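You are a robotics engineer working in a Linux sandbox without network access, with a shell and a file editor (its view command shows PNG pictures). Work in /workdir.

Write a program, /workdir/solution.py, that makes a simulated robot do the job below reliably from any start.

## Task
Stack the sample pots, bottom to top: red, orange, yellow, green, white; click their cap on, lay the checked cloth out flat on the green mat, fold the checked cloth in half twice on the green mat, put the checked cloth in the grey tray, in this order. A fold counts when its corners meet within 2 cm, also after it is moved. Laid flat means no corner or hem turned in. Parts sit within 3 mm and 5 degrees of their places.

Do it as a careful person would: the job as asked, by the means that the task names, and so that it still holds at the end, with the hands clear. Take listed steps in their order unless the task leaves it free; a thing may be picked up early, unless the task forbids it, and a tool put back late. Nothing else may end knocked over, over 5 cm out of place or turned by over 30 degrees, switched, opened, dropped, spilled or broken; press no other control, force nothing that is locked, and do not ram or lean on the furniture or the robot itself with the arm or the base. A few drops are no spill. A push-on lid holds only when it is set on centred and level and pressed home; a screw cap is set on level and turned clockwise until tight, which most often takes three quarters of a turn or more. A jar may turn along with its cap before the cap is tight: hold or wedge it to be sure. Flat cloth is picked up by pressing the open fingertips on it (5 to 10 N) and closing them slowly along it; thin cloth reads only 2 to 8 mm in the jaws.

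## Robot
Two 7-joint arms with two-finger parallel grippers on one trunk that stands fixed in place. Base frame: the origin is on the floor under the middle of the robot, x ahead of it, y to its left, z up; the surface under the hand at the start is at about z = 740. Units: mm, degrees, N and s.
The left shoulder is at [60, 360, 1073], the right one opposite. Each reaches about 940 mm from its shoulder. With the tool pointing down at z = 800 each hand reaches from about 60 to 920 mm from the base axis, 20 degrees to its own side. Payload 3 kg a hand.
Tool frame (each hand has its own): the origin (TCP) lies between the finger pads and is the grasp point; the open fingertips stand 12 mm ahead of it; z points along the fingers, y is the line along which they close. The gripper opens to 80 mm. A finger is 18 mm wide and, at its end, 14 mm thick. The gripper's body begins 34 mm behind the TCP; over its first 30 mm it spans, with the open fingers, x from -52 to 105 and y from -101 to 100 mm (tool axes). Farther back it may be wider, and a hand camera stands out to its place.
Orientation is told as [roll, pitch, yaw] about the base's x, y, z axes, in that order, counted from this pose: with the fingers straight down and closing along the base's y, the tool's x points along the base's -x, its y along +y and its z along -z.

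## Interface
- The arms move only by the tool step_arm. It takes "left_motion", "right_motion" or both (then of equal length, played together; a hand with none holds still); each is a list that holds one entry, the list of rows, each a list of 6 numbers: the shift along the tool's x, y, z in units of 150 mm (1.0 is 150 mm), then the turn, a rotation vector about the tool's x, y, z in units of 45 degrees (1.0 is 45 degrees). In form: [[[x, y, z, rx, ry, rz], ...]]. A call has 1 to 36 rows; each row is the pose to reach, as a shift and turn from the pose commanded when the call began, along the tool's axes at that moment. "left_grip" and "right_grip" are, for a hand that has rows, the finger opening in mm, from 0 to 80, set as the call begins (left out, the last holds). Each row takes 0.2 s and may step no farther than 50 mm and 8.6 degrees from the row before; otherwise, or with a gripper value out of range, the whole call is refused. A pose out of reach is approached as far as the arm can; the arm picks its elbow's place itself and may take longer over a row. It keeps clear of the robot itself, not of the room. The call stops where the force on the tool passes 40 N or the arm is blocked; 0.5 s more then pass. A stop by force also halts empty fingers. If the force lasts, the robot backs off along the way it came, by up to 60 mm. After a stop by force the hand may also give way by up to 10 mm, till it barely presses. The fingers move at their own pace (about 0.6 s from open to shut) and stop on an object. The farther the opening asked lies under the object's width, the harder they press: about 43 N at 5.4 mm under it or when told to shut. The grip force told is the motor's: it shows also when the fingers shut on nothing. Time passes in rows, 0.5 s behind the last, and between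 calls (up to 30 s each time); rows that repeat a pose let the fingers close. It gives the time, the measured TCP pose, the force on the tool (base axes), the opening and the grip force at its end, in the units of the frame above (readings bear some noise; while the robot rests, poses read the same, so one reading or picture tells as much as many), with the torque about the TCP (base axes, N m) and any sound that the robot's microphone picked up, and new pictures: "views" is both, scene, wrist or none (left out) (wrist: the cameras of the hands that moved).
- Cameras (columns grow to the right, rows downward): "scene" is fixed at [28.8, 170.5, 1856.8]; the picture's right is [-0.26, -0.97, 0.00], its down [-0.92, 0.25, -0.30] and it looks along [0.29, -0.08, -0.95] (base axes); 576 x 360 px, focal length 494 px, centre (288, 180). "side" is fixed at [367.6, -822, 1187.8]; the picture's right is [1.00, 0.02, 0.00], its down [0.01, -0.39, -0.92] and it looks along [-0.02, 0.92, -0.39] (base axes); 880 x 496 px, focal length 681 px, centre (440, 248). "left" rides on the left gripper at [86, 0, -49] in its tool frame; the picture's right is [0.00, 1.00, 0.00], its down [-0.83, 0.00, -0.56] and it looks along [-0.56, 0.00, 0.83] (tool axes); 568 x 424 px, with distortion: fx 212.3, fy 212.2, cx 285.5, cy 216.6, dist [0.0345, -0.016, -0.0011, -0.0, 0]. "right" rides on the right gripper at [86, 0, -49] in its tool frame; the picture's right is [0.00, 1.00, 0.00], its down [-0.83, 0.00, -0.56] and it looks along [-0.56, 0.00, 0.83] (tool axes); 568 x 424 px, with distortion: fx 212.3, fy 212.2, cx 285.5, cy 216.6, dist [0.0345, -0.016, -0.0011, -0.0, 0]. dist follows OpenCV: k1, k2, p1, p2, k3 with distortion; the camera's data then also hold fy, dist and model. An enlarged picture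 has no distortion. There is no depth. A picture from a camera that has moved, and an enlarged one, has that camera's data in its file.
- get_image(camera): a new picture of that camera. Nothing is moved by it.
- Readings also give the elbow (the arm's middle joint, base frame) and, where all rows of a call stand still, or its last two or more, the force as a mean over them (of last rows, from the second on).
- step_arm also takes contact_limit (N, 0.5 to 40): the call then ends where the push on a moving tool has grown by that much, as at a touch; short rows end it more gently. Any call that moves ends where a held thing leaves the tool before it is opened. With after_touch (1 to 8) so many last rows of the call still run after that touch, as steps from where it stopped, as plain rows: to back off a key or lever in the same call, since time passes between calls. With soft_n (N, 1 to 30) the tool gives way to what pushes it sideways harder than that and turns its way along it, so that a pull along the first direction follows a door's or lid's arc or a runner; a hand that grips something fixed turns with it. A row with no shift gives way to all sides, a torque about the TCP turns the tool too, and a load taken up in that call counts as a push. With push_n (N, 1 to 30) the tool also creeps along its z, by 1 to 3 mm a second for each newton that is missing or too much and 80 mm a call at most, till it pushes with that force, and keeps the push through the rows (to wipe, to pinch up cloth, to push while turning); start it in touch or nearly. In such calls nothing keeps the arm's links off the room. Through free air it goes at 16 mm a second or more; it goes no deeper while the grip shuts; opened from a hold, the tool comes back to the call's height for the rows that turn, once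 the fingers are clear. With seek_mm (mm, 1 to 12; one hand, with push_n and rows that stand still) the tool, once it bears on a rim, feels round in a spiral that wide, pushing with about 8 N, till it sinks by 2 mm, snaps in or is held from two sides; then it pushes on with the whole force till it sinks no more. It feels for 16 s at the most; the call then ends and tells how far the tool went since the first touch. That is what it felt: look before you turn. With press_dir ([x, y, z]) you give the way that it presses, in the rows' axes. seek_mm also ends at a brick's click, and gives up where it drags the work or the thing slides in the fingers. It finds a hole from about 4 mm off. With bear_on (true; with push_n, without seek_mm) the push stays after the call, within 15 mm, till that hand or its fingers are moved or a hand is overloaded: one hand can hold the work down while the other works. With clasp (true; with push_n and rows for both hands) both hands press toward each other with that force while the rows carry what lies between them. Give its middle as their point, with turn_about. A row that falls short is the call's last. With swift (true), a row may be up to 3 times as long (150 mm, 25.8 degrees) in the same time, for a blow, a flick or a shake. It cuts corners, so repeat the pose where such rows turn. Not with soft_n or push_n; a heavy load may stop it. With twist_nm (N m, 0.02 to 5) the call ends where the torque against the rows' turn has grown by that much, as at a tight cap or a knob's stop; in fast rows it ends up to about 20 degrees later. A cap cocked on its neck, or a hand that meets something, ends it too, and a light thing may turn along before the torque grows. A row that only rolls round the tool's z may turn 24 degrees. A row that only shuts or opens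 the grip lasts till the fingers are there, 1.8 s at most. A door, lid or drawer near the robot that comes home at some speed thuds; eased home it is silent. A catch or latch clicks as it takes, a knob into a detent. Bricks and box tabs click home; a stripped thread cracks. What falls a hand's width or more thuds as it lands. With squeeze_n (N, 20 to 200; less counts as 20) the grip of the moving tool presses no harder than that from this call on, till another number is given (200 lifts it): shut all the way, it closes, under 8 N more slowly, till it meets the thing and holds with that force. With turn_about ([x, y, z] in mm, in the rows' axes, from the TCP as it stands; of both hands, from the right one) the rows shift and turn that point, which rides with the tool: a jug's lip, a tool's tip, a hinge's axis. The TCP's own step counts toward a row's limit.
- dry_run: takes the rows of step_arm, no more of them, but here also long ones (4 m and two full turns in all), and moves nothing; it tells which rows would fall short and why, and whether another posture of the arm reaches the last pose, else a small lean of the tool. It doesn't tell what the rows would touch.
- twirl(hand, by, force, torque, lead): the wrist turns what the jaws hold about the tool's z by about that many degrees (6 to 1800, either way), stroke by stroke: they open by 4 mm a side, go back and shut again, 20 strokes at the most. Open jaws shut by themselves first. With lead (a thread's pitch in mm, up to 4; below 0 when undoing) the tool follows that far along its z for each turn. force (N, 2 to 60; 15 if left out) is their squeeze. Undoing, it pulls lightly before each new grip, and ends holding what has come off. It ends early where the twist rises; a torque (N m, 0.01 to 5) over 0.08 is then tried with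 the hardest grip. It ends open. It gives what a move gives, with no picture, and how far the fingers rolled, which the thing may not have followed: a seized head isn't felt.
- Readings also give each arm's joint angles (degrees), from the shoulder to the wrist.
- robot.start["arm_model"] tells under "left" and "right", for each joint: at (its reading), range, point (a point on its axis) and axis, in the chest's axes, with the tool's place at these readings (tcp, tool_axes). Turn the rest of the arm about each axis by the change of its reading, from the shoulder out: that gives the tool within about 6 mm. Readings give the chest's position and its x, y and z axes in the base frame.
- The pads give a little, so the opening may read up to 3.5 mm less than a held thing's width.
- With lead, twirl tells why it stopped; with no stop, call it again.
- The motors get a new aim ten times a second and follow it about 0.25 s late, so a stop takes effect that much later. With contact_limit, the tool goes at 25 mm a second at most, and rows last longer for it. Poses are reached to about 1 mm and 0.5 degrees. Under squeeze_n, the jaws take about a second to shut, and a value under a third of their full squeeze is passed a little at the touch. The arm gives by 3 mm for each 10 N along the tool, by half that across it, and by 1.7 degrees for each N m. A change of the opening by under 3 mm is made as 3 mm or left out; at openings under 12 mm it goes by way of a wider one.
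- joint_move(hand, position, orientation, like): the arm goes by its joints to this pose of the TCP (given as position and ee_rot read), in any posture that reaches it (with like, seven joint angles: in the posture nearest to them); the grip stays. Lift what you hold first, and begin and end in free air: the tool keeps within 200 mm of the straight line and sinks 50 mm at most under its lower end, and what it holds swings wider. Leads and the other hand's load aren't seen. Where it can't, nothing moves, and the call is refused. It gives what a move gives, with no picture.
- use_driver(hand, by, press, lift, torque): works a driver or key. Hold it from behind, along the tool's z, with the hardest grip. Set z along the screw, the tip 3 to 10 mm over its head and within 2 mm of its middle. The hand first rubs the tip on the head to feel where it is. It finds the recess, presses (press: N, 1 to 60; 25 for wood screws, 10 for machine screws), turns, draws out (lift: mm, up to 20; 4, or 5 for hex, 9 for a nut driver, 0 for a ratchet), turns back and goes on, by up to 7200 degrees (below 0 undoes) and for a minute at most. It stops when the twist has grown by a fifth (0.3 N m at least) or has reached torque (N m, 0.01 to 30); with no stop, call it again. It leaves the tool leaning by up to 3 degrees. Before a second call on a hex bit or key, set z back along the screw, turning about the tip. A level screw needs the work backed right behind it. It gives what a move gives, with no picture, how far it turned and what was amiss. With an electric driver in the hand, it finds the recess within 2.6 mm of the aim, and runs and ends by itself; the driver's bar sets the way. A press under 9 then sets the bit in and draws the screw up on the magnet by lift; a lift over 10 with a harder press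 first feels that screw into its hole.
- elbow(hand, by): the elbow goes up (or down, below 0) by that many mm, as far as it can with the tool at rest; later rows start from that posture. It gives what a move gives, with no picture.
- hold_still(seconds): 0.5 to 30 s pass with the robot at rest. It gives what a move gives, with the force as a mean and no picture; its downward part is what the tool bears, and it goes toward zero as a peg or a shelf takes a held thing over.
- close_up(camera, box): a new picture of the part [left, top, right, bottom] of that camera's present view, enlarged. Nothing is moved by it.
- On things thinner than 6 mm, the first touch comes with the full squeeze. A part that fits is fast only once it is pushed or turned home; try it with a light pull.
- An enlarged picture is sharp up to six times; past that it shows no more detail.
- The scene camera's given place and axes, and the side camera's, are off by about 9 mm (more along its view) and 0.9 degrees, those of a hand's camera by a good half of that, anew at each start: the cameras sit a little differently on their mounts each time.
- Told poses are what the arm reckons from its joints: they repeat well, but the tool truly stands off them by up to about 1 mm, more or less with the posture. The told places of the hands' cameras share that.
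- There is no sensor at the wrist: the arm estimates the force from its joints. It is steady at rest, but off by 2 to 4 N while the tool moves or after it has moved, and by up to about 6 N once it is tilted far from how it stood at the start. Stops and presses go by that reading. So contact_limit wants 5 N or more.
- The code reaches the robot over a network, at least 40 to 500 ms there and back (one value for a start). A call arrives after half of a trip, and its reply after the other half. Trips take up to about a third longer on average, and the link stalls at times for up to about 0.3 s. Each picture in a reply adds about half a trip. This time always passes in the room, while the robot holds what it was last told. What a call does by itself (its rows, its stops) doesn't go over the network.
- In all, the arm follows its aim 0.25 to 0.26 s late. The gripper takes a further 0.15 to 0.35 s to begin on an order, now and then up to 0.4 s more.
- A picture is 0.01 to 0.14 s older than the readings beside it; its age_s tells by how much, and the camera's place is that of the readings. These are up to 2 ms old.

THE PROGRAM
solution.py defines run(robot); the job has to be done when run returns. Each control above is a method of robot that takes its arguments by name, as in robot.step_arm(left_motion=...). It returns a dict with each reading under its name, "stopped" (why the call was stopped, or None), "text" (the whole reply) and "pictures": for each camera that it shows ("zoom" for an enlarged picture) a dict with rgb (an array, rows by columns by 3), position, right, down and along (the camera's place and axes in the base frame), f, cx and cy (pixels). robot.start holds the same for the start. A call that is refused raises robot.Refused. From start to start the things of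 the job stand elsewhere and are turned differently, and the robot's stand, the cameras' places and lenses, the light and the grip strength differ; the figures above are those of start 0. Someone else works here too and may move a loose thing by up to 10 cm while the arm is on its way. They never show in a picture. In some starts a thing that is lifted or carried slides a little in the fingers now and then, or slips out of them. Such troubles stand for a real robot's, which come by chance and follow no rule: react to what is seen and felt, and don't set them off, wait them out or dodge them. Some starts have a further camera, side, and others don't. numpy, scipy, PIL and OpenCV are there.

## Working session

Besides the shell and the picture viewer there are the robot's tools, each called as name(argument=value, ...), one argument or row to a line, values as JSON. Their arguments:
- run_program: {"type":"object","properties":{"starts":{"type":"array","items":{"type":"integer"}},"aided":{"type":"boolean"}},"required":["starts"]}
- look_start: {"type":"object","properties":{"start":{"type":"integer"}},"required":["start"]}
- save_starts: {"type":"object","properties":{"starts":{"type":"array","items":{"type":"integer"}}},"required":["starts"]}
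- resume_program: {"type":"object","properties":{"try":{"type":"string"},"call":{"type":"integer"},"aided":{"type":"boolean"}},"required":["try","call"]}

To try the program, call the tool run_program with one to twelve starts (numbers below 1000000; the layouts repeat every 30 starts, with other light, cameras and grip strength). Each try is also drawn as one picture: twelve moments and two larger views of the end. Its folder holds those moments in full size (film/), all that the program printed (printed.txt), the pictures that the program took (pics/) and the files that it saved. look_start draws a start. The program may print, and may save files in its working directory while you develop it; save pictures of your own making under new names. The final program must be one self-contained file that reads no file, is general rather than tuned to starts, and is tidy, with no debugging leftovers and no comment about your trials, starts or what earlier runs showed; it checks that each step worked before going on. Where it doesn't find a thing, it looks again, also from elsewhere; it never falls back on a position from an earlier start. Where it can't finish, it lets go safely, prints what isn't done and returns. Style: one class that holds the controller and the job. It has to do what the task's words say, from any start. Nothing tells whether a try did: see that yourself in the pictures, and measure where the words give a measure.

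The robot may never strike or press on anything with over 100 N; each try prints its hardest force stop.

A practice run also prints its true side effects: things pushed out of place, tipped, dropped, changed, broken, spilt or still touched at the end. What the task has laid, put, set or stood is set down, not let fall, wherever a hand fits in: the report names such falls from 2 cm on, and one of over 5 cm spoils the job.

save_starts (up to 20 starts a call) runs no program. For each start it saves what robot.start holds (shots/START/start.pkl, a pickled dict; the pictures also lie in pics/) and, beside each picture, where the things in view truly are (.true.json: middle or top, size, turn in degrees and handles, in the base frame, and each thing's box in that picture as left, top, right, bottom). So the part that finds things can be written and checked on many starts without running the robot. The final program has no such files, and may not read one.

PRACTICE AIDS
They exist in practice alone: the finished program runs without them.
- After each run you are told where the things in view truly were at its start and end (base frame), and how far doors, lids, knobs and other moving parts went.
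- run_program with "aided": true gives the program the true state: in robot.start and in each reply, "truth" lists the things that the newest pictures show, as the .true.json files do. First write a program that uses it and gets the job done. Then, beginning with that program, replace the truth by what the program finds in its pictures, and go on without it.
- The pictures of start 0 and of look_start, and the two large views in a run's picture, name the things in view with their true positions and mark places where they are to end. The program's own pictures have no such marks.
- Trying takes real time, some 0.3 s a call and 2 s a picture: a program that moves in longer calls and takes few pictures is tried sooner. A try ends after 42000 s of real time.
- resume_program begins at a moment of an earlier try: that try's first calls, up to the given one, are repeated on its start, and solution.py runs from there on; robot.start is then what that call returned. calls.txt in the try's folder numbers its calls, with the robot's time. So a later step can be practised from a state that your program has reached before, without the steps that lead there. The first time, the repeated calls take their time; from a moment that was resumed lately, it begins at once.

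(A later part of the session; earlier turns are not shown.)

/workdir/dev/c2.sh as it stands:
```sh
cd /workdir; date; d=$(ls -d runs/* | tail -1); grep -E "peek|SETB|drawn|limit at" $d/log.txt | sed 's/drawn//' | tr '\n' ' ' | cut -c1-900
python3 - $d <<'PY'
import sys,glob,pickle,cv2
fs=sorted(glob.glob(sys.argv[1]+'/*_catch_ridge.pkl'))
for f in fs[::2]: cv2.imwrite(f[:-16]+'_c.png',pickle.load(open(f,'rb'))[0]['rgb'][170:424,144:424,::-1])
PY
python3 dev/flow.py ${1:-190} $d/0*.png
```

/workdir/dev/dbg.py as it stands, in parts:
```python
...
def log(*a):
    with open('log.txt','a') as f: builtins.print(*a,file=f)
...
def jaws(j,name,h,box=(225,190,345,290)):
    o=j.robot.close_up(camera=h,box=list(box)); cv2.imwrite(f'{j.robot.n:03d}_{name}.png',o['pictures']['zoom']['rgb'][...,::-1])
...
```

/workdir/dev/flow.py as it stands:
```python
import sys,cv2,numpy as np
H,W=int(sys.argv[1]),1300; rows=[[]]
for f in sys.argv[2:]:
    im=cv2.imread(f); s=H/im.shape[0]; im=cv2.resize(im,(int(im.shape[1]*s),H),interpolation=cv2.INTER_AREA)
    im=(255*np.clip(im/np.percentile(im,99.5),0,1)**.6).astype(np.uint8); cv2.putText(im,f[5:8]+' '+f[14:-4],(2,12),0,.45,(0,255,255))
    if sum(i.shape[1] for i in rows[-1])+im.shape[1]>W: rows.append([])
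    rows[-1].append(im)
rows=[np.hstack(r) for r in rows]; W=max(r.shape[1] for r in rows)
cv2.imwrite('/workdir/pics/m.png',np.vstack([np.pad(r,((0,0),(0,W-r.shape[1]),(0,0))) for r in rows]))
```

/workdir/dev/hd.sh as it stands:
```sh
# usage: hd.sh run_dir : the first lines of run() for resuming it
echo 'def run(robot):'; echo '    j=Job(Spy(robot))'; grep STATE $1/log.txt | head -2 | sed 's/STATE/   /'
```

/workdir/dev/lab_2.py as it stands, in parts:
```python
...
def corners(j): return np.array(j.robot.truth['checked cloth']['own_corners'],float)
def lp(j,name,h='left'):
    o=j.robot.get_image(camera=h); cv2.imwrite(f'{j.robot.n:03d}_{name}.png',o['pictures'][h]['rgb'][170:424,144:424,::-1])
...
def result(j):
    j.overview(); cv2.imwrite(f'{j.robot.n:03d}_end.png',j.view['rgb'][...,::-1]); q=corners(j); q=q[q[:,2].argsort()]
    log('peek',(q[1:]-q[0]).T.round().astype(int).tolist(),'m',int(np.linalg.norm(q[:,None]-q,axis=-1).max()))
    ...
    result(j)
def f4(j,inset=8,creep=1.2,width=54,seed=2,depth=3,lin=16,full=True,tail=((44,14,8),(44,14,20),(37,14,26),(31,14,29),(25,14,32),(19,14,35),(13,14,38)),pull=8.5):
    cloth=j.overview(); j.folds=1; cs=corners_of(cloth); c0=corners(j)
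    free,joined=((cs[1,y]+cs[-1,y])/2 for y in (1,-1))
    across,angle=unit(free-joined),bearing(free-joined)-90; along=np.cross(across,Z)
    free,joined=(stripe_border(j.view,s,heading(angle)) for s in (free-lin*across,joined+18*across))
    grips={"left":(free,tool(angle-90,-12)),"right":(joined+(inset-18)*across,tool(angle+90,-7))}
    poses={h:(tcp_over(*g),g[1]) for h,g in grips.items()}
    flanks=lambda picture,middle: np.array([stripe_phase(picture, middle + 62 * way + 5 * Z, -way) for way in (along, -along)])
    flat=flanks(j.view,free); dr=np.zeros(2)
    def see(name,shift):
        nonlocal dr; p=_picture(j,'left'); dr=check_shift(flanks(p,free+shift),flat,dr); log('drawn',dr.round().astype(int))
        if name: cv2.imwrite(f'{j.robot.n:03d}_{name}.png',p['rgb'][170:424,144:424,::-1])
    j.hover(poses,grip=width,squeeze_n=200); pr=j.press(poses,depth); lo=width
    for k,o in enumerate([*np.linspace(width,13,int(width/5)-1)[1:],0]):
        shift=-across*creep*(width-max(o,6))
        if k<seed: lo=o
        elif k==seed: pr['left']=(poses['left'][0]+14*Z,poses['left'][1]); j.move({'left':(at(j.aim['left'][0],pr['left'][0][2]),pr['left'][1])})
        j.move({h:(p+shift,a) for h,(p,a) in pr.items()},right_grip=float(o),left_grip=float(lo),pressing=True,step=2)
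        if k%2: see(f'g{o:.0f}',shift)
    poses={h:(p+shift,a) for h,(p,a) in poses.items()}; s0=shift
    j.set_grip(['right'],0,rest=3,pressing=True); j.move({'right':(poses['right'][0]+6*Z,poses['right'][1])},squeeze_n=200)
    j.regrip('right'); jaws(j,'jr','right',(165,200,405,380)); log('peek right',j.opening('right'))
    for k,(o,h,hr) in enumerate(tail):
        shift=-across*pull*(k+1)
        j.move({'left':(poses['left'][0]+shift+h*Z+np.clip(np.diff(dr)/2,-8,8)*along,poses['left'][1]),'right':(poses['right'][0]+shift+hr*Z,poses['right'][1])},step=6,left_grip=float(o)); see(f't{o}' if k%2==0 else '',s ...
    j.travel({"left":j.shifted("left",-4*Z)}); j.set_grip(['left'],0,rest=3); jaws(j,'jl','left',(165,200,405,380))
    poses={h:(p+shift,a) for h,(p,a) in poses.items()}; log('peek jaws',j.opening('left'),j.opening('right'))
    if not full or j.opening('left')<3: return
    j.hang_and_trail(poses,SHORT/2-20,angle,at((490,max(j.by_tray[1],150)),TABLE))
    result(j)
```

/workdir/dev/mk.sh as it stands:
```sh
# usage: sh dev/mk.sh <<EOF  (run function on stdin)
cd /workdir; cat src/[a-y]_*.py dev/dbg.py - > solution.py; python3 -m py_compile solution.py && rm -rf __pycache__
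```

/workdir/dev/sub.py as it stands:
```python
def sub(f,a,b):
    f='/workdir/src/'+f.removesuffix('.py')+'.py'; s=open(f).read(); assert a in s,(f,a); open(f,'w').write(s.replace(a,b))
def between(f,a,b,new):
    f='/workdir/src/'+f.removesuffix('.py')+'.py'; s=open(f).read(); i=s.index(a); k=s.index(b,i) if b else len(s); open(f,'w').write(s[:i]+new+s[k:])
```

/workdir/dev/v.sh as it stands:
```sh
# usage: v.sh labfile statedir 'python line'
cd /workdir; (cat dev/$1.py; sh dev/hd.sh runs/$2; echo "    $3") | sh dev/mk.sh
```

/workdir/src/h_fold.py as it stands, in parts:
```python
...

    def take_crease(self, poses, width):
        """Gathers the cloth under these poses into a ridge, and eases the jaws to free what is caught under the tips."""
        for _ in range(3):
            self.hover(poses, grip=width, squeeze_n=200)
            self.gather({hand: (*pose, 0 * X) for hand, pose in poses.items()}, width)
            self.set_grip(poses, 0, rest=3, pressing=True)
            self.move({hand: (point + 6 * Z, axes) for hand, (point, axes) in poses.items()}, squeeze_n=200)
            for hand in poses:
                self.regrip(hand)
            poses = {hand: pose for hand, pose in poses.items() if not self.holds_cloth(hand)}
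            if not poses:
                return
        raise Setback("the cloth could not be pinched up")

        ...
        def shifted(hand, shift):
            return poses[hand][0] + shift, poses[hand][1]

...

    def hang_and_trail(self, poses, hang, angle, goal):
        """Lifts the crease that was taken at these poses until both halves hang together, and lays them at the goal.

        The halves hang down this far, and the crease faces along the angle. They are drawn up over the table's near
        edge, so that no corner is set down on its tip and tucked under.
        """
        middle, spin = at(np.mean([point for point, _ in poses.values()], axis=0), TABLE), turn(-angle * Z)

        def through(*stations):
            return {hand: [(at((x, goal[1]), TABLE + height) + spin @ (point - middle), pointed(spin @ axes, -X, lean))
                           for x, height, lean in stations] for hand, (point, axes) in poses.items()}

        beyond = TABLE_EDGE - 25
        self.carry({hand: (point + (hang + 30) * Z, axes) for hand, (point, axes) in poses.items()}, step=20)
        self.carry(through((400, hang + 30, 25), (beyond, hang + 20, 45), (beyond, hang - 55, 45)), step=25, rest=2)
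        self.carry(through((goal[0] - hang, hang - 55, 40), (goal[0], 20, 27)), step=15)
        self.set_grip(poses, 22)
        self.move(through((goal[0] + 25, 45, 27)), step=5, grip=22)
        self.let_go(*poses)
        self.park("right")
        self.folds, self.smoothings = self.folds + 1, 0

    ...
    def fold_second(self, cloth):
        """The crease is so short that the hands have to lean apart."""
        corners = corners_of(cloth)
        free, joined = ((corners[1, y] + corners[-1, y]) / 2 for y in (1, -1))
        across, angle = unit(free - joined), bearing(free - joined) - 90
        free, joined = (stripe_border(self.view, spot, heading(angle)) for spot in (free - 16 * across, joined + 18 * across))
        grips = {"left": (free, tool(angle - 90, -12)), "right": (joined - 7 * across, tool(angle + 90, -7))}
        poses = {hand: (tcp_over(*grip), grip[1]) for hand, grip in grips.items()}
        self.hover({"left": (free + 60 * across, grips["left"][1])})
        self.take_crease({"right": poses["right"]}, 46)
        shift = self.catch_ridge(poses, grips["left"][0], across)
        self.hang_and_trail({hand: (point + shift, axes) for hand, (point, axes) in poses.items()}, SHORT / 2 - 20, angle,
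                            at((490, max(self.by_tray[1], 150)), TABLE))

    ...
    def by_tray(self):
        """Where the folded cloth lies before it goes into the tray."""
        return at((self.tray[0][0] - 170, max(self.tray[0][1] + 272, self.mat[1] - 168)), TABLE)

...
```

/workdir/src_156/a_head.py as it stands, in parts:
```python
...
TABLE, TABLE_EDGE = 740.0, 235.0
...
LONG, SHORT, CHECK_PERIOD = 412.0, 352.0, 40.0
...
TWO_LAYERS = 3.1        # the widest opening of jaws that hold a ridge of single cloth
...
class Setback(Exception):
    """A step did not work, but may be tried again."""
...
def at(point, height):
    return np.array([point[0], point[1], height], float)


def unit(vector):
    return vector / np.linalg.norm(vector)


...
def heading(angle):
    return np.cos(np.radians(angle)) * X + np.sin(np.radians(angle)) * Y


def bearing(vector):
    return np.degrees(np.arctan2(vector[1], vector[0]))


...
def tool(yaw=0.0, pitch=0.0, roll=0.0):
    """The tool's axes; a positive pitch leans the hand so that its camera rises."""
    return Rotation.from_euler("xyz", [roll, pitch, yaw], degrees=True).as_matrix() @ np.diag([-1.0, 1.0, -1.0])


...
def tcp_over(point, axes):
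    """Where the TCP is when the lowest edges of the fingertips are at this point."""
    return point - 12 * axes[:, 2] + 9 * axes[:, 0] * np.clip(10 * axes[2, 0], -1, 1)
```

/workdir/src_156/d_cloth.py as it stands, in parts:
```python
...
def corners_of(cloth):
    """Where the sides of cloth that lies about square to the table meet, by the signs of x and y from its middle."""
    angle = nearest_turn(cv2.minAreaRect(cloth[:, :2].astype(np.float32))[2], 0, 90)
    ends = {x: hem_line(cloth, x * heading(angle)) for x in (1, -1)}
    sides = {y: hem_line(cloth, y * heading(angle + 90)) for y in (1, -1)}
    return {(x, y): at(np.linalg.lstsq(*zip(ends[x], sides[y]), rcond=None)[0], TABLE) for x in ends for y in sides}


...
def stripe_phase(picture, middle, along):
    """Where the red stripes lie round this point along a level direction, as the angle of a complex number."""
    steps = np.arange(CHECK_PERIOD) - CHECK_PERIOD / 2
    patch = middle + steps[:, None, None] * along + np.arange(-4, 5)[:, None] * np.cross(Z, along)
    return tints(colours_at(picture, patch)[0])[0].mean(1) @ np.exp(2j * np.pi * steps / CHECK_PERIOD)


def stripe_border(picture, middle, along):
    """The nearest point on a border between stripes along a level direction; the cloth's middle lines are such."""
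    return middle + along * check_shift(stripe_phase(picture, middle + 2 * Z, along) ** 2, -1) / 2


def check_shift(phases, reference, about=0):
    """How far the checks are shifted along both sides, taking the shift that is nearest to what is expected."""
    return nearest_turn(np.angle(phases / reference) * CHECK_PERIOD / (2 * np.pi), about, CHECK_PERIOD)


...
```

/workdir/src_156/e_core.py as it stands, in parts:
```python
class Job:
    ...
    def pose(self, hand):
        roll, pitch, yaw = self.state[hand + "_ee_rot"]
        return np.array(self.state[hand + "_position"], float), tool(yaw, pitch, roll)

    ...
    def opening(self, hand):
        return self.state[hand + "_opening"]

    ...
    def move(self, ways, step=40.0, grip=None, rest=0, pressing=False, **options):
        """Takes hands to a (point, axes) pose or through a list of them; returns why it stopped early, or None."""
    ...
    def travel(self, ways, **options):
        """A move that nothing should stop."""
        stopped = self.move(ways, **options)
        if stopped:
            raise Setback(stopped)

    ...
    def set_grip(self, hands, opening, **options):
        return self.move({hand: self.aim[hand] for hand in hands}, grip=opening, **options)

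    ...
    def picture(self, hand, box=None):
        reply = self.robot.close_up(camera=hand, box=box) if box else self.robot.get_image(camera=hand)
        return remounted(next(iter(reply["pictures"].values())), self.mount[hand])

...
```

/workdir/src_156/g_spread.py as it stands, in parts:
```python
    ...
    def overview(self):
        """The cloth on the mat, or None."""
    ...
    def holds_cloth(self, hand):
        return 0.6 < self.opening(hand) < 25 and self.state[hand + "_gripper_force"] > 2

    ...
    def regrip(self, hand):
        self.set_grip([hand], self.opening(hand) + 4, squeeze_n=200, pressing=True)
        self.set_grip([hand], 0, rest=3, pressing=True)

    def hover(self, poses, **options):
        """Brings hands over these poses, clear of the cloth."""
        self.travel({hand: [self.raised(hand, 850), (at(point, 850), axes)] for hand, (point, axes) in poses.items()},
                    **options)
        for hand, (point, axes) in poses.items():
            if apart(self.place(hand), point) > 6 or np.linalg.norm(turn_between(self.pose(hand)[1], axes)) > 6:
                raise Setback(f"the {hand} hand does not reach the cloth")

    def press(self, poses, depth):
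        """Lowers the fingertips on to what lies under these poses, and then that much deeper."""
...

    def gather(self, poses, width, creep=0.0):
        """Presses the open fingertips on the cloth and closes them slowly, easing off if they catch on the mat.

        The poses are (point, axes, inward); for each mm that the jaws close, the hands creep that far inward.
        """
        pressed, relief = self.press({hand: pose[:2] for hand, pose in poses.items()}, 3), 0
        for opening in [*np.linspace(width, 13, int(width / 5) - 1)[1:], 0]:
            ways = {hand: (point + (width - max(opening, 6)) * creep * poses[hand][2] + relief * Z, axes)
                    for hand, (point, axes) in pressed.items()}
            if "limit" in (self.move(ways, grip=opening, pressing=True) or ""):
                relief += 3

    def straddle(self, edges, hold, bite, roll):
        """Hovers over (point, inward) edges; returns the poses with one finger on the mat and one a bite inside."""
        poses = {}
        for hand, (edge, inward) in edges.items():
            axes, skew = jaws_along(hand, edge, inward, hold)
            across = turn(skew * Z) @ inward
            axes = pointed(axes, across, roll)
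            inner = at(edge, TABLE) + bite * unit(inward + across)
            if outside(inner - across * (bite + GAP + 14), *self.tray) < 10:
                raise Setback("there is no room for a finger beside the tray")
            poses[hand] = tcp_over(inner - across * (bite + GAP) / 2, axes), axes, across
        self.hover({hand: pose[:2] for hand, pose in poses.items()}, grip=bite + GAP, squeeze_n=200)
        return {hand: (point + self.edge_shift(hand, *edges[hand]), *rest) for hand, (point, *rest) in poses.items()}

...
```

View /workdir/pics/m.png

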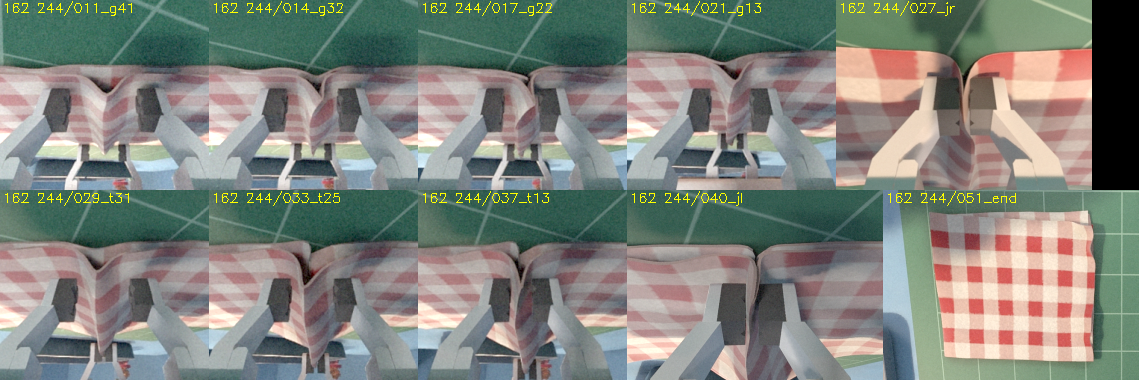

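```bash
cd /workdir; cat >> dev/lab_2.py <<'EOF'
def f5(j,inset=8,slide=120,step=24,width=56,depth=3,lin=16,sq=40,full=True):
    cloth=j.overview(); j.folds=1; cs=corners_of(cloth); c0=corners(j)
    free,joined=((cs[1,y]+cs[-1,y])/2 for y in (1,-1))
    across,angle=unit(free-joined),bearing(free-joined)-90; along=np.cross(across,Z)
    free,joined=(stripe_border(j.view,s,heading(angle)) for s in (free-lin*across,joined+18*across))
    log('peek before',((c0-free)@along).round())
    grips={"left":(free,tool(angle-90,-12)),"right":(joined+(inset-18)*across,tool(angle+90,-7))}
    poses={h:(tcp_over(*g),g[1]) for h,g in grips.items()}
    j.hover(poses,grip=width,squeeze_n=200); pr=j.press(poses,depth); shift=-slide*across
    j.move({h:(p+shift,a) for h,(p,a) in pr.items()},grip=0,pressing=True,step=step,squeeze_n=sq); lp(j,'g'); lp(j,'r','right')
    poses={h:(p+shift,a) for h,(p,a) in poses.items()}
    j.set_grip(pr,0,rest=3,pressing=True); j.move({h:(poses[h][0]+6*Z,poses[h][1]) for h in pr},squeeze_n=200)
    for h in pr: j.regrip(h); jaws(j,'j'+h,h,(165,200,405,380))
    log('peek jaws',j.opening('left'),j.opening('right'),((corners(j)-free)@along).round())
    if not full or j.opening('left')<3: return
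    j.hang_and_trail(poses,SHORT/2-20,angle,at((490,max(j.by_tray[1],150)),TABLE))
    result(j)
EOF
sh dev/v.sh lab_2 156_start244 'f5(j)'
```

```text
(no output)
```

resume_program(
  try="156_start244",
  call=354,
  aided=true,
)

```text
start 244: the program ran to its end; ended at 660 s after 30 calls; force stops 0; side effects: none; picture: runs/163_start244/film.png
truly, at the start (base frame, mm): red sample pot middle [393.0, -17.0, 760.0], turned -90.0 degrees; orange sample pot middle [301.0, -220.0, 760.0], turned -89.0 degrees; yellow sample pot middle [399.0, -243.0, 760.0], turned -93.0 degrees; green sample pot middle [400.0, -159.0, 760.0], turned -92.0 degrees; white sample pot middle [317.0, -58.0, 760.0], turned -88.0 degrees; black pot cap middle [308.0, -146.0, 748.0], turned -6.0 degrees; checked cloth middle [466.0, 302.0, 764.0], its own corners [[439.0, 266.0, 741.0], [498.0, 190.0, 741.0], [420.0, 298.0, 790.0], [443.0, 476.0, 741.0]], 18% lying open; green mat top [498.0, 295.0, 740.0], turned -90.0 degrees; grey tray top [573.0, -145.0, 744.0], turned -90.0 degrees; grey tray middle [573.0, -145.0, 755.0], turned -90.0 degrees
truly, at the end (base frame, mm): red sample pot middle [754.0, -215.0, 760.0], turned -140.0 degrees; orange sample pot middle [754.0, -215.0, 794.0], turned -139.0 degrees; yellow sample pot middle [754.0, -215.0, 828.0], turned -113.0 degrees; green sample pot middle [754.0, -215.0, 862.0], turned -143.0 degrees; white sample pot middle [754.0, -214.0, 896.0], turned -137.0 degrees; black pot cap middle [754.0, -214.0, 919.0], turned -56.0 degrees; checked cloth middle [417.0, 156.0, 744.0], its own corners [[326.0, 255.0, 742.0], [327.0, 249.0, 741.0], [344.0, 256.0, 741.0], [346.0, 258.0, 754.0]],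 27% lying open; green mat top [498.0, 295.0, 740.0], turned -90.0 degrees; grey tray top [573.0, -145.0, 744.0], turned -90.0 degrees; grey tray middle [573.0, -145.0, 755.0], turned -90.0 degrees
```

```bash
cd /workdir; sh dev/c2.sh; sh dev/v.sh lab_2 156_start244 'f4(j,width=46,seed=4,creep=1.5,tail=((44,14,25),(44,14,28),(44,14,31),(37,14,34),(31,14,37),(25,14,40),(19,14,43),(13,14,46)))'
```

```text
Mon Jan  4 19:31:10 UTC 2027
peek before [-174.  179.  176. -174.] peek jaws 3.5 3.5 [-159.  160.  149. -155.] peek [[17, -1, 19], [7, 6, 9], [0, 1, 13]] m 24 
```

resume_program(
  try="156_start244",
  call=354,
  aided=true,
)

```text
start 244: the program ran to its end; ended at 686 s after 56 calls; force stops 0; side effects: none; picture: runs/164_start244/film.png
truly, at the start (base frame, mm): red sample pot middle [393.0, -17.0, 760.0], turned -90.0 degrees; orange sample pot middle [301.0, -220.0, 760.0], turned -89.0 degrees; yellow sample pot middle [399.0, -243.0, 760.0], turned -93.0 degrees; green sample pot middle [400.0, -159.0, 760.0], turned -92.0 degrees; white sample pot middle [317.0, -58.0, 760.0], turned -88.0 degrees; black pot cap middle [308.0, -146.0, 748.0], turned -6.0 degrees; checked cloth middle [466.0, 302.0, 764.0], its own corners [[439.0, 266.0, 741.0], [498.0, 190.0, 741.0], [420.0, 298.0, 790.0], [443.0, 476.0, 741.0]], 18% lying open; green mat top [498.0, 295.0, 740.0], turned -90.0 degrees; grey tray top [573.0, -145.0, 744.0], turned -90.0 degrees; grey tray middle [573.0, -145.0, 755.0], turned -90.0 degrees
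truly, at the end (base frame, mm): red sample pot middle [754.0, -215.0, 760.0], turned -140.0 degrees; orange sample pot middle [754.0, -215.0, 794.0], turned -139.0 degrees; yellow sample pot middle [754.0, -215.0, 828.0], turned -113.0 degrees; green sample pot middle [754.0, -215.0, 862.0], turned -143.0 degrees; white sample pot middle [754.0, -214.0, 896.0], turned -137.0 degrees; black pot cap middle [754.0, -214.0, 919.0], turned -56.0 degrees; checked cloth middle [427.0, 165.0, 744.0], its own corners [[351.0, 270.0, 746.0], [355.0, 274.0, 742.0], [361.0, 274.0, 741.0], [359.0, 269.0, 753.0]], 26% lying open; green mat top [498.0, 295.0, 740.0], turned -90.0 degrees; grey tray top [573.0, -145.0, 744.0], turned -90.0 degrees; grey tray middle [573.0, -145.0, 755.0], turned -90.0 degrees
```

```bash
cd /workdir; sh dev/c2.sh; python3 dev/flow.py 190 runs/163*/0*.png runs/164*/0*.png
```

```text
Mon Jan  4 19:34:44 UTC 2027
 [ 9 10]  [12 15]  [13 12]  [12  5] peek right 4.2  [15  7]  [20 11]  [23 15]  [28 19]  [32 23]  [36 27]  [39 30]  [45 32] peek jaws 5.5 4.2 peek [[-6, -10, -2], [0, -4, -5], [1, 5, 12]] m 13 
```

View /workdir/pics/m.png

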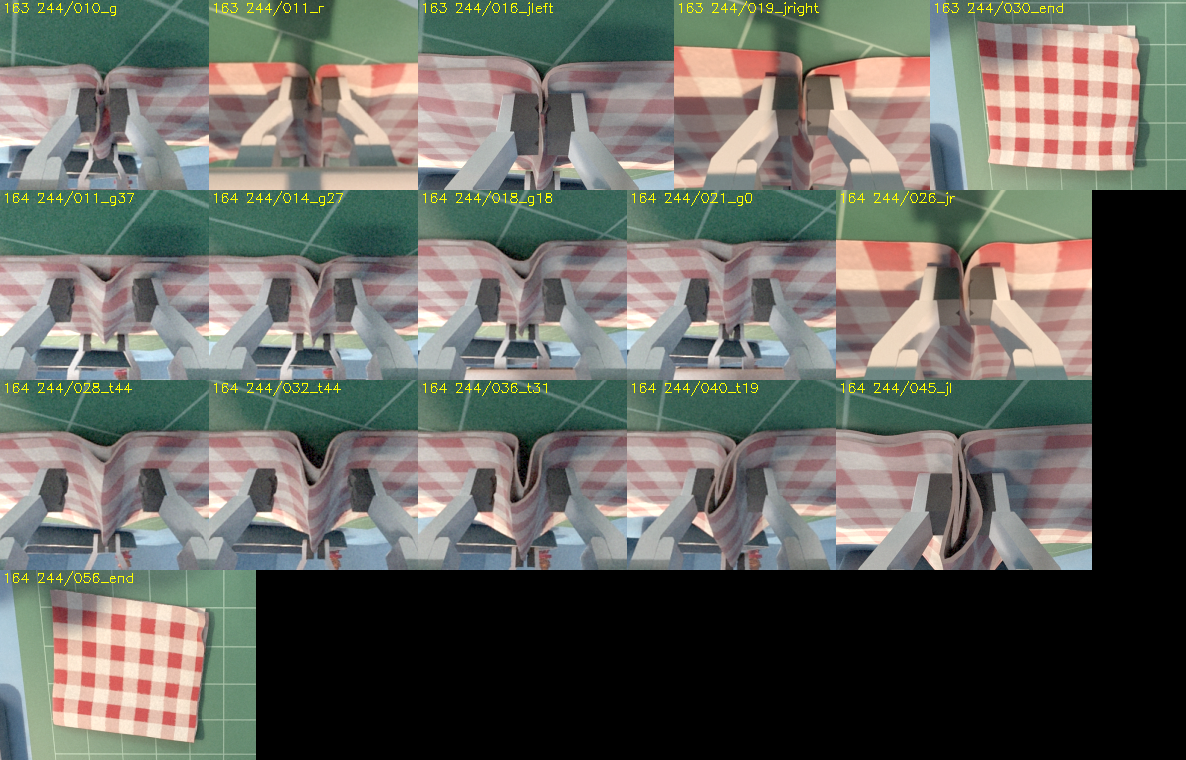

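```bash
cd /workdir; python3 - <<'EOF'
s=open('dev/lab_2.py').read()
s=s.replace("def f4(j,","def f4(j,hold=0,")
s=s.replace("elif k==seed: pr","elif k==seed and not hold: pr")
s=s.replace("    for k,(o,h,hr) in enumerate(tail):\n        shift=-across*pull*(k+1)","    if hold: see('held',s0); j.move({h:(p+(14 if h=='left' else hold)*Z,a) for h,(p,a) in poses.items()},step=6); see('up',s0)\n    for k,(o,h,hr) in enumerate(tail):\n        shift=-across*pull*(k+1)")
open('dev/lab_2.py','w').write(s)
EOF
sh dev/v.sh lab_2 156_start244 'f4(j,hold=22,width=46,seed=4,creep=0,tail=((44,14,25),(44,14,28),(37,14,31),(31,14,34),(25,14,37),(19,14,40),(13,14,43)))'
```

```text
(no output)
```

resume_program(
  try="156_start244",
  call=354,
  aided=true,
)

```text
start 244: the program ran to its end; ended at 682 s after 56 calls; force stops 0; side effects: none; picture: runs/165_start244/film.png
truly, at the start (base frame, mm): red sample pot middle [393.0, -17.0, 760.0], turned -90.0 degrees; orange sample pot middle [301.0, -220.0, 760.0], turned -89.0 degrees; yellow sample pot middle [399.0, -243.0, 760.0], turned -93.0 degrees; green sample pot middle [400.0, -159.0, 760.0], turned -92.0 degrees; white sample pot middle [317.0, -58.0, 760.0], turned -88.0 degrees; black pot cap middle [308.0, -146.0, 748.0], turned -6.0 degrees; checked cloth middle [466.0, 302.0, 764.0], its own corners [[439.0, 266.0, 741.0], [498.0, 190.0, 741.0], [420.0, 298.0, 790.0], [443.0, 476.0, 741.0]], 18% lying open; green mat top [498.0, 295.0, 740.0], turned -90.0 degrees; grey tray top [573.0, -145.0, 744.0], turned -90.0 degrees; grey tray middle [573.0, -145.0, 755.0], turned -90.0 degrees
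truly, at the end (base frame, mm): red sample pot middle [754.0, -215.0, 760.0], turned -140.0 degrees; orange sample pot middle [754.0, -215.0, 794.0], turned -139.0 degrees; yellow sample pot middle [754.0, -215.0, 828.0], turned -113.0 degrees; green sample pot middle [754.0, -215.0, 862.0], turned -143.0 degrees; white sample pot middle [754.0, -214.0, 896.0], turned -137.0 degrees; black pot cap middle [754.0, -214.0, 919.0], turned -56.0 degrees; checked cloth middle [422.0, 160.0, 743.0], its own corners [[337.0, 259.0, 745.0], [341.0, 264.0, 741.0], [353.0, 268.0, 741.0], [349.0, 259.0, 755.0]], 26% lying open; green mat top [498.0, 295.0, 740.0], turned -90.0 degrees; grey tray top [573.0, -145.0, 744.0], turned -90.0 degrees; grey tray middle [573.0, -145.0, 755.0], turned -90.0 degrees
```

```bash
sh /workdir/dev/c2.sh
```

```text
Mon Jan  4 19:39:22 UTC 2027
 [9 8]  [13 13]  [13 13]  [13 13] peek right 4.0  [13 13]  [14 11]  [18 15]  [22 18]  [26 22]  [31 26]  [35 29]  [38 32]  [44 28] peek jaws 6.6 4.0 peek [[12, -4, 8], [4, -5, -5], [0, 4, 14]] m 18 
```

View /workdir/pics/m.png

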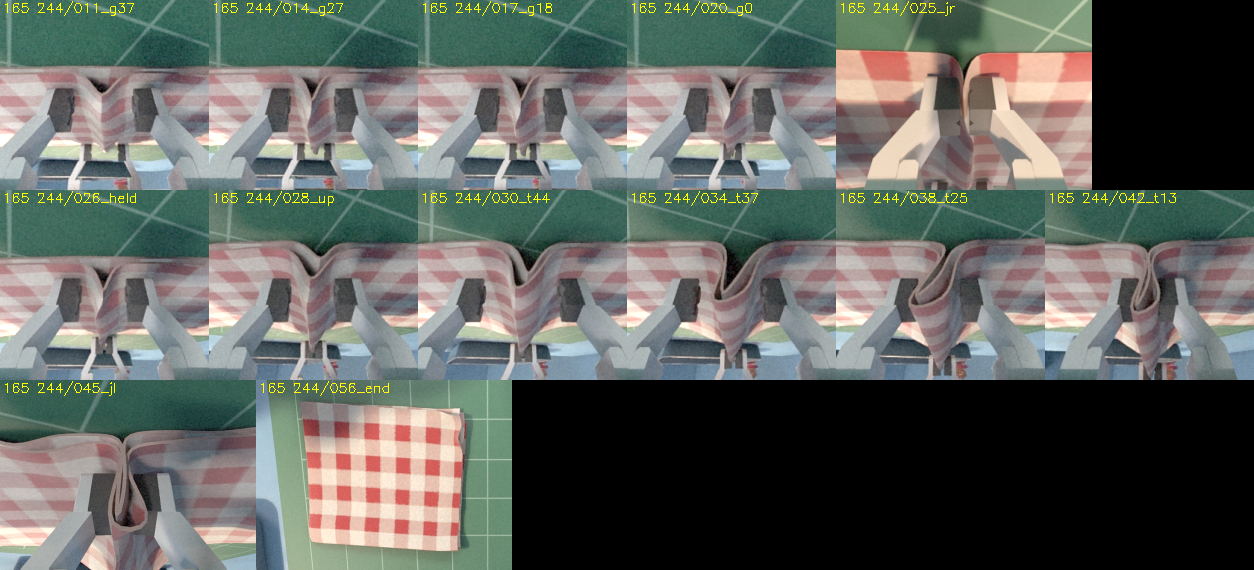

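```bash
cd /workdir; sh dev/v.sh lab_2 156_start244 'f4(j,hold=22,width=46,seed=2,creep=0,tail=((44,14,25),(44,14,28),(37,14,31),(31,14,34),(25,14,37),(19,14,40),(13,14,43)))'
```

```text
(no output)
```

resume_program(
  try="156_start244",
  call=354,
  aided=true,
)

```text
start 244: the program ran to its end; ended at 683 s after 56 calls; force stops 0; side effects: none; picture: runs/166_start244/film.png
truly, at the start (base frame, mm): red sample pot middle [393.0, -17.0, 760.0], turned -90.0 degrees; orange sample pot middle [301.0, -220.0, 760.0], turned -89.0 degrees; yellow sample pot middle [399.0, -243.0, 760.0], turned -93.0 degrees; green sample pot middle [400.0, -159.0, 760.0], turned -92.0 degrees; white sample pot middle [317.0, -58.0, 760.0], turned -88.0 degrees; black pot cap middle [308.0, -146.0, 748.0], turned -6.0 degrees; checked cloth middle [466.0, 302.0, 764.0], its own corners [[439.0, 266.0, 741.0], [498.0, 190.0, 741.0], [420.0, 298.0, 790.0], [443.0, 476.0, 741.0]], 18% lying open; green mat top [498.0, 295.0, 740.0], turned -90.0 degrees; grey tray top [573.0, -145.0, 744.0], turned -90.0 degrees; grey tray middle [573.0, -145.0, 755.0], turned -90.0 degrees
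truly, at the end (base frame, mm): red sample pot middle [754.0, -215.0, 760.0], turned -140.0 degrees; orange sample pot middle [754.0, -215.0, 794.0], turned -139.0 degrees; yellow sample pot middle [754.0, -215.0, 828.0], turned -113.0 degrees; green sample pot middle [754.0, -215.0, 862.0], turned -143.0 degrees; white sample pot middle [754.0, -214.0, 896.0], turned -137.0 degrees; black pot cap middle [754.0, -214.0, 919.0], turned -56.0 degrees; checked cloth middle [424.0, 162.0, 743.0], its own corners [[343.0, 264.0, 746.0], [346.0, 268.0, 741.0], [356.0, 269.0, 741.0], [353.0, 263.0, 753.0]], 26% lying open; green mat top [498.0, 295.0, 740.0], turned -90.0 degrees; grey tray top [573.0, -145.0, 744.0], turned -90.0 degrees; grey tray middle [573.0, -145.0, 755.0], turned -90.0 degrees
```

```bash
sh /workdir/dev/c2.sh
```

```text
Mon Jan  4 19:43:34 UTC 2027
 [9 9]  [ 9 10]  [9 9]  [ 9 10] peek right 4.2  [ 8 10]  [11  8]  [14 12]  [18 15]  [23 20]  [27 23]  [31 27]  [36 30]  [41 28] peek jaws 6.8 4.2 peek [[10, -3, 7], [1, -4, -5], [0, 5, 12]] m 14 
```

View /workdir/pics/m.png

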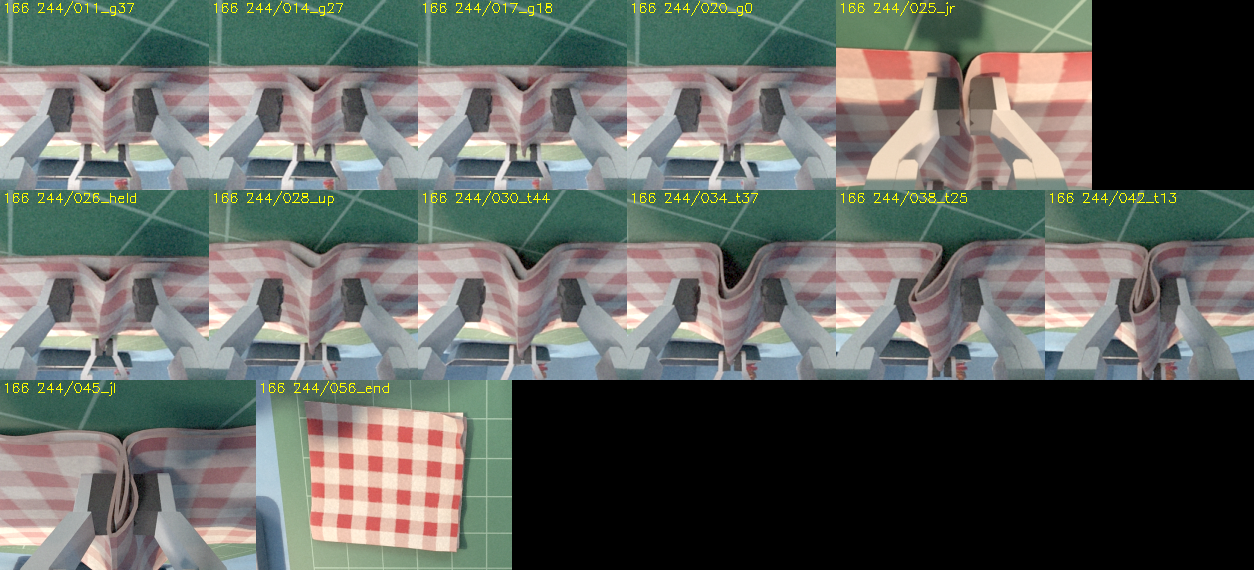

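```bash
cd /workdir; python3 - <<'EOF'
exec(open('dev/sub.py').read())
between('g_spread','    def gather(','    def straddle','''    def gather(self, poses, width, creep=0.0, ajar=None):
        """Presses the open fingertips on the cloth and closes them slowly, easing off if they catch on the mat.

        The poses are (point, axes, inward); for each mm that the jaws close, the hands creep that far inward.
        The hand that is to stay ajar closes only a little.
        """
        pressed, relief = self.press({hand: pose[:2] for hand, pose in poses.items()}, 3), 0
        for opening in [*np.linspace(width, 13, int(width / 5) - 1)[1:], 0]:
            ways = {hand: (point + (width - max(opening, 6)) * creep * poses[hand][2] + relief * Z, axes)
                    for hand, (point, axes) in pressed.items()}
            grips = {hand + "_grip": float(max(opening, width - 9) if hand == ajar else opening) for hand in poses}
            if "limit" in (self.move(ways, pressing=True, **grips) or ""):
                relief += 3

''')
between('h_fold','    def take_crease(','    def hang_and_trail','''    def take_crease(self, poses, width, ajar=None):
        """Gathers the cloth under these poses into a ridge, and eases the jaws to free what is caught under the tips."""
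        for _ in range(3):
            shut = {hand: pose for hand, pose in poses.items() if hand != ajar}
            self.hover(poses, grip=width, squeeze_n=200)
            self.gather({hand: (*pose, 0 * X) for hand, pose in poses.items()}, width, ajar=ajar)
            self.set_grip(shut, 0, rest=3, pressing=True)
            self.move({hand: (point + 6 * Z, axes) for hand, (point, axes) in shut.items()}, squeeze_n=200)
            for hand in shut:
                self.regrip(hand)
            if all(map(self.holds_cloth, shut)):
                return
            poses = {hand: pose for hand, pose in poses.items() if not self.holds_cloth(hand)}
        raise Setback("the cloth could not be pinched up")

    def catch_ridge(self, poses, spot, across):
        """Draws the right hand's ridge across the cloth, and closes the left hand on it where it rises at this spot.

        Pressing there gathers the upper layer alone; the lower one follows it into the jaws only while the cloth
        slides over the mat. Returns how far the cloth was drawn.
        """
        def flanks(picture, middle):
            return np.array([stripe_phase(picture, middle + 62 * way + 5 * Z, -way) for way in (along, -along)])

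        def draw(**options):
            shifts = {"left": np.clip(np.diff(drawn_in) / 2, -8, 8) * along + 14 * Z, "right": (22 + pull / 3) * Z}
            self.travel({hand: (point + shifts[hand] - pull * across, axes) for hand, (point, axes) in poses.items()},
                        step=6, **options)

        along = np.cross(across, Z)
        flat, drawn_in, pull = flanks(self.view, spot), np.zeros(2), 0
        draw()
        for opening in 5 * [44.0] + [37.0, 31.0, 25.0, 19.0, 13.0]:
            if opening < 44 or drawn_in.sum() < 22:
                pull += 8
                draw(left_grip=opening)
                drawn_in = check_shift(flanks(self.picture("left"), spot - pull * across), flat, np.maximum(drawn_in, 10))
        self.travel({"left": self.shifted("left", -4 * Z)})
        self.set_grip(["left"], 0, rest=3)
        if self.opening("left") < TWO_LAYERS:
            raise Setback("the ridge did not reach the left hand")
        return -pull * across

''')
sub('h_fold','''        self.hover({"left": (free + 60 * across, grips["left"][1])})
        self.take_crease({"right": poses["right"]}, 46)
''','''        self.take_crease(poses, 46, ajar="left")
''')
sub('h_fold','(joined - 7 * across, tool','(joined - 10 * across, tool')
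EOF
sh dev/v.sh lab_2 156_start244 'j.folds=1; j.fold_second(j.overview()); result(j)'
```

```text
(no output)
```

resume_program(
  try="156_start244",
  call=354,
  aided=true,
)

```text
start 244: the program ran to its end; ended at 682 s after 48 calls; force stops 0; side effects: none; picture: runs/167_start244/film.png
truly, at the start (base frame, mm): red sample pot middle [393.0, -17.0, 760.0], turned -90.0 degrees; orange sample pot middle [301.0, -220.0, 760.0], turned -89.0 degrees; yellow sample pot middle [399.0, -243.0, 760.0], turned -93.0 degrees; green sample pot middle [400.0, -159.0, 760.0], turned -92.0 degrees; white sample pot middle [317.0, -58.0, 760.0], turned -88.0 degrees; black pot cap middle [308.0, -146.0, 748.0], turned -6.0 degrees; checked cloth middle [466.0, 302.0, 764.0], its own corners [[439.0, 266.0, 741.0], [498.0, 190.0, 741.0], [420.0, 298.0, 790.0], [443.0, 476.0, 741.0]], 18% lying open; green mat top [498.0, 295.0, 740.0], turned -90.0 degrees; grey tray top [573.0, -145.0, 744.0], turned -90.0 degrees; grey tray middle [573.0, -145.0, 755.0], turned -90.0 degrees
truly, at the end (base frame, mm): red sample pot middle [754.0, -215.0, 760.0], turned -140.0 degrees; orange sample pot middle [754.0, -215.0, 794.0], turned -139.0 degrees; yellow sample pot middle [754.0, -215.0, 828.0], turned -113.0 degrees; green sample pot middle [754.0, -215.0, 862.0], turned -143.0 degrees; white sample pot middle [754.0, -214.0, 896.0], turned -137.0 degrees; black pot cap middle [754.0, -214.0, 919.0], turned -56.0 degrees; checked cloth middle [421.0, 161.0, 743.0], its own corners [[336.0, 259.0, 744.0], [339.0, 263.0, 741.0], [348.0, 265.0, 741.0], [347.0, 260.0, 754.0]], 26% lying open; green mat top [498.0, 295.0, 740.0],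 turned -90.0 degrees; grey tray top [573.0, -145.0, 744.0], turned -90.0 degrees; grey tray middle [573.0, -145.0, 755.0], turned -90.0 degrees
```

```bash
sh /workdir/dev/c2.sh
```

```text
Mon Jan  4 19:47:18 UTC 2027
 [13.5 11.1]  [17.5 14.4]  [22.6 18.4]  [26.8 21.7]  [32.1 25.4]  [37.7 27.9] peek [[9, -3, 8], [2, -4, -3], [0, 3, 13]] m 15 
```

View /workdir/pics/m.png

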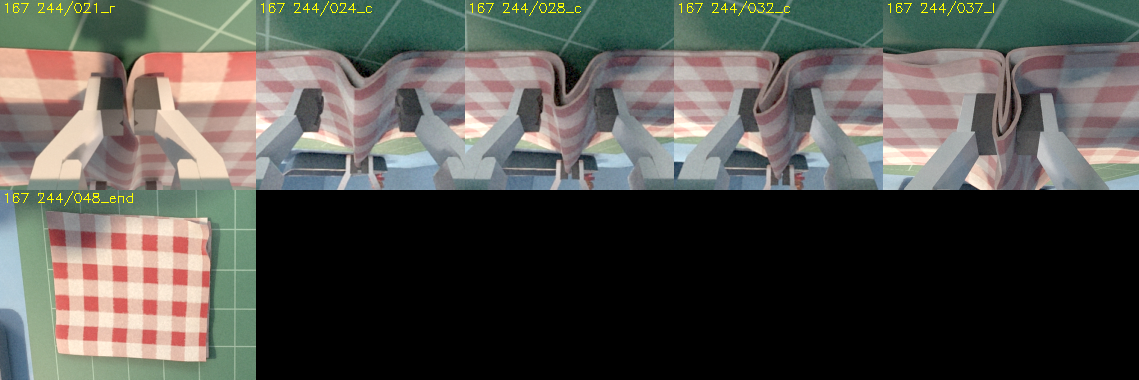

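```bash
cd /workdir; cp -r src src_167; sh dev/v.sh lab_2 156_start244 'j.folds=1; j.fold_second(j.overview()); result(j)'; python3 - <<'EOF'
s=open('/workdir/solution.py').read()
a='''        self.travel({"left": self.shifted("left", -4 * Z)})
'''
assert a in s
s=s.replace(a,'''        self.travel({"left": self.shifted("left", 3 * Z)})
        self.set_grip(["left"], 7, rest=3); jaws(self,'seven','left',(165,200,405,380))
        self.travel({"left": self.shifted("left", -9 * Z)},step=3); jaws(self,'down','left',(165,200,405,380))
''')
open('/workdir/solution.py','w').write(s)
EOF
```

```text
(no output)
```

resume_program(
  try="156_start244",
  call=354,
  aided=true,
)

```text
start 244: the program ran to its end; ended at 681 s after 52 calls; force stops 0; side effects: none; picture: runs/168_start244/film.png
truly, at the start (base frame, mm): red sample pot middle [393.0, -17.0, 760.0], turned -90.0 degrees; orange sample pot middle [301.0, -220.0, 760.0], turned -89.0 degrees; yellow sample pot middle [399.0, -243.0, 760.0], turned -93.0 degrees; green sample pot middle [400.0, -159.0, 760.0], turned -92.0 degrees; white sample pot middle [317.0, -58.0, 760.0], turned -88.0 degrees; black pot cap middle [308.0, -146.0, 748.0], turned -6.0 degrees; checked cloth middle [466.0, 302.0, 764.0], its own corners [[439.0, 266.0, 741.0], [498.0, 190.0, 741.0], [420.0, 298.0, 790.0], [443.0, 476.0, 741.0]], 18% lying open; green mat top [498.0, 295.0, 740.0], turned -90.0 degrees; grey tray top [573.0, -145.0, 744.0], turned -90.0 degrees; grey tray middle [573.0, -145.0, 755.0], turned -90.0 degrees
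truly, at the end (base frame, mm): red sample pot middle [754.0, -215.0, 760.0], turned -140.0 degrees; orange sample pot middle [754.0, -215.0, 794.0], turned -139.0 degrees; yellow sample pot middle [754.0, -215.0, 828.0], turned -113.0 degrees; green sample pot middle [754.0, -215.0, 862.0], turned -143.0 degrees; white sample pot middle [754.0, -214.0, 896.0], turned -137.0 degrees; black pot cap middle [754.0, -214.0, 919.0], turned -56.0 degrees; checked cloth middle [420.0, 161.0, 743.0], its own corners [[336.0, 260.0, 745.0], [339.0, 263.0, 741.0], [347.0, 265.0, 741.0], [346.0, 259.0, 754.0]], 26% lying open; green mat top [498.0, 295.0, 740.0], turned -90.0 degrees; grey tray top [573.0, -145.0, 744.0], turned -90.0 degrees; grey tray middle [573.0, -145.0, 755.0], turned -90.0 degrees
```

```bash
sh /workdir/dev/c2.sh
```

```text
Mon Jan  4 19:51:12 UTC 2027
 [12.6 11.2]  [16.3 14.4]  [21.5 18.1]  [26.5 21.5]  [31.4 25.2]  [36.6 27.7] peek [[8, -3, 7], [2, -3, -4], [0, 4, 13]] m 15 
```

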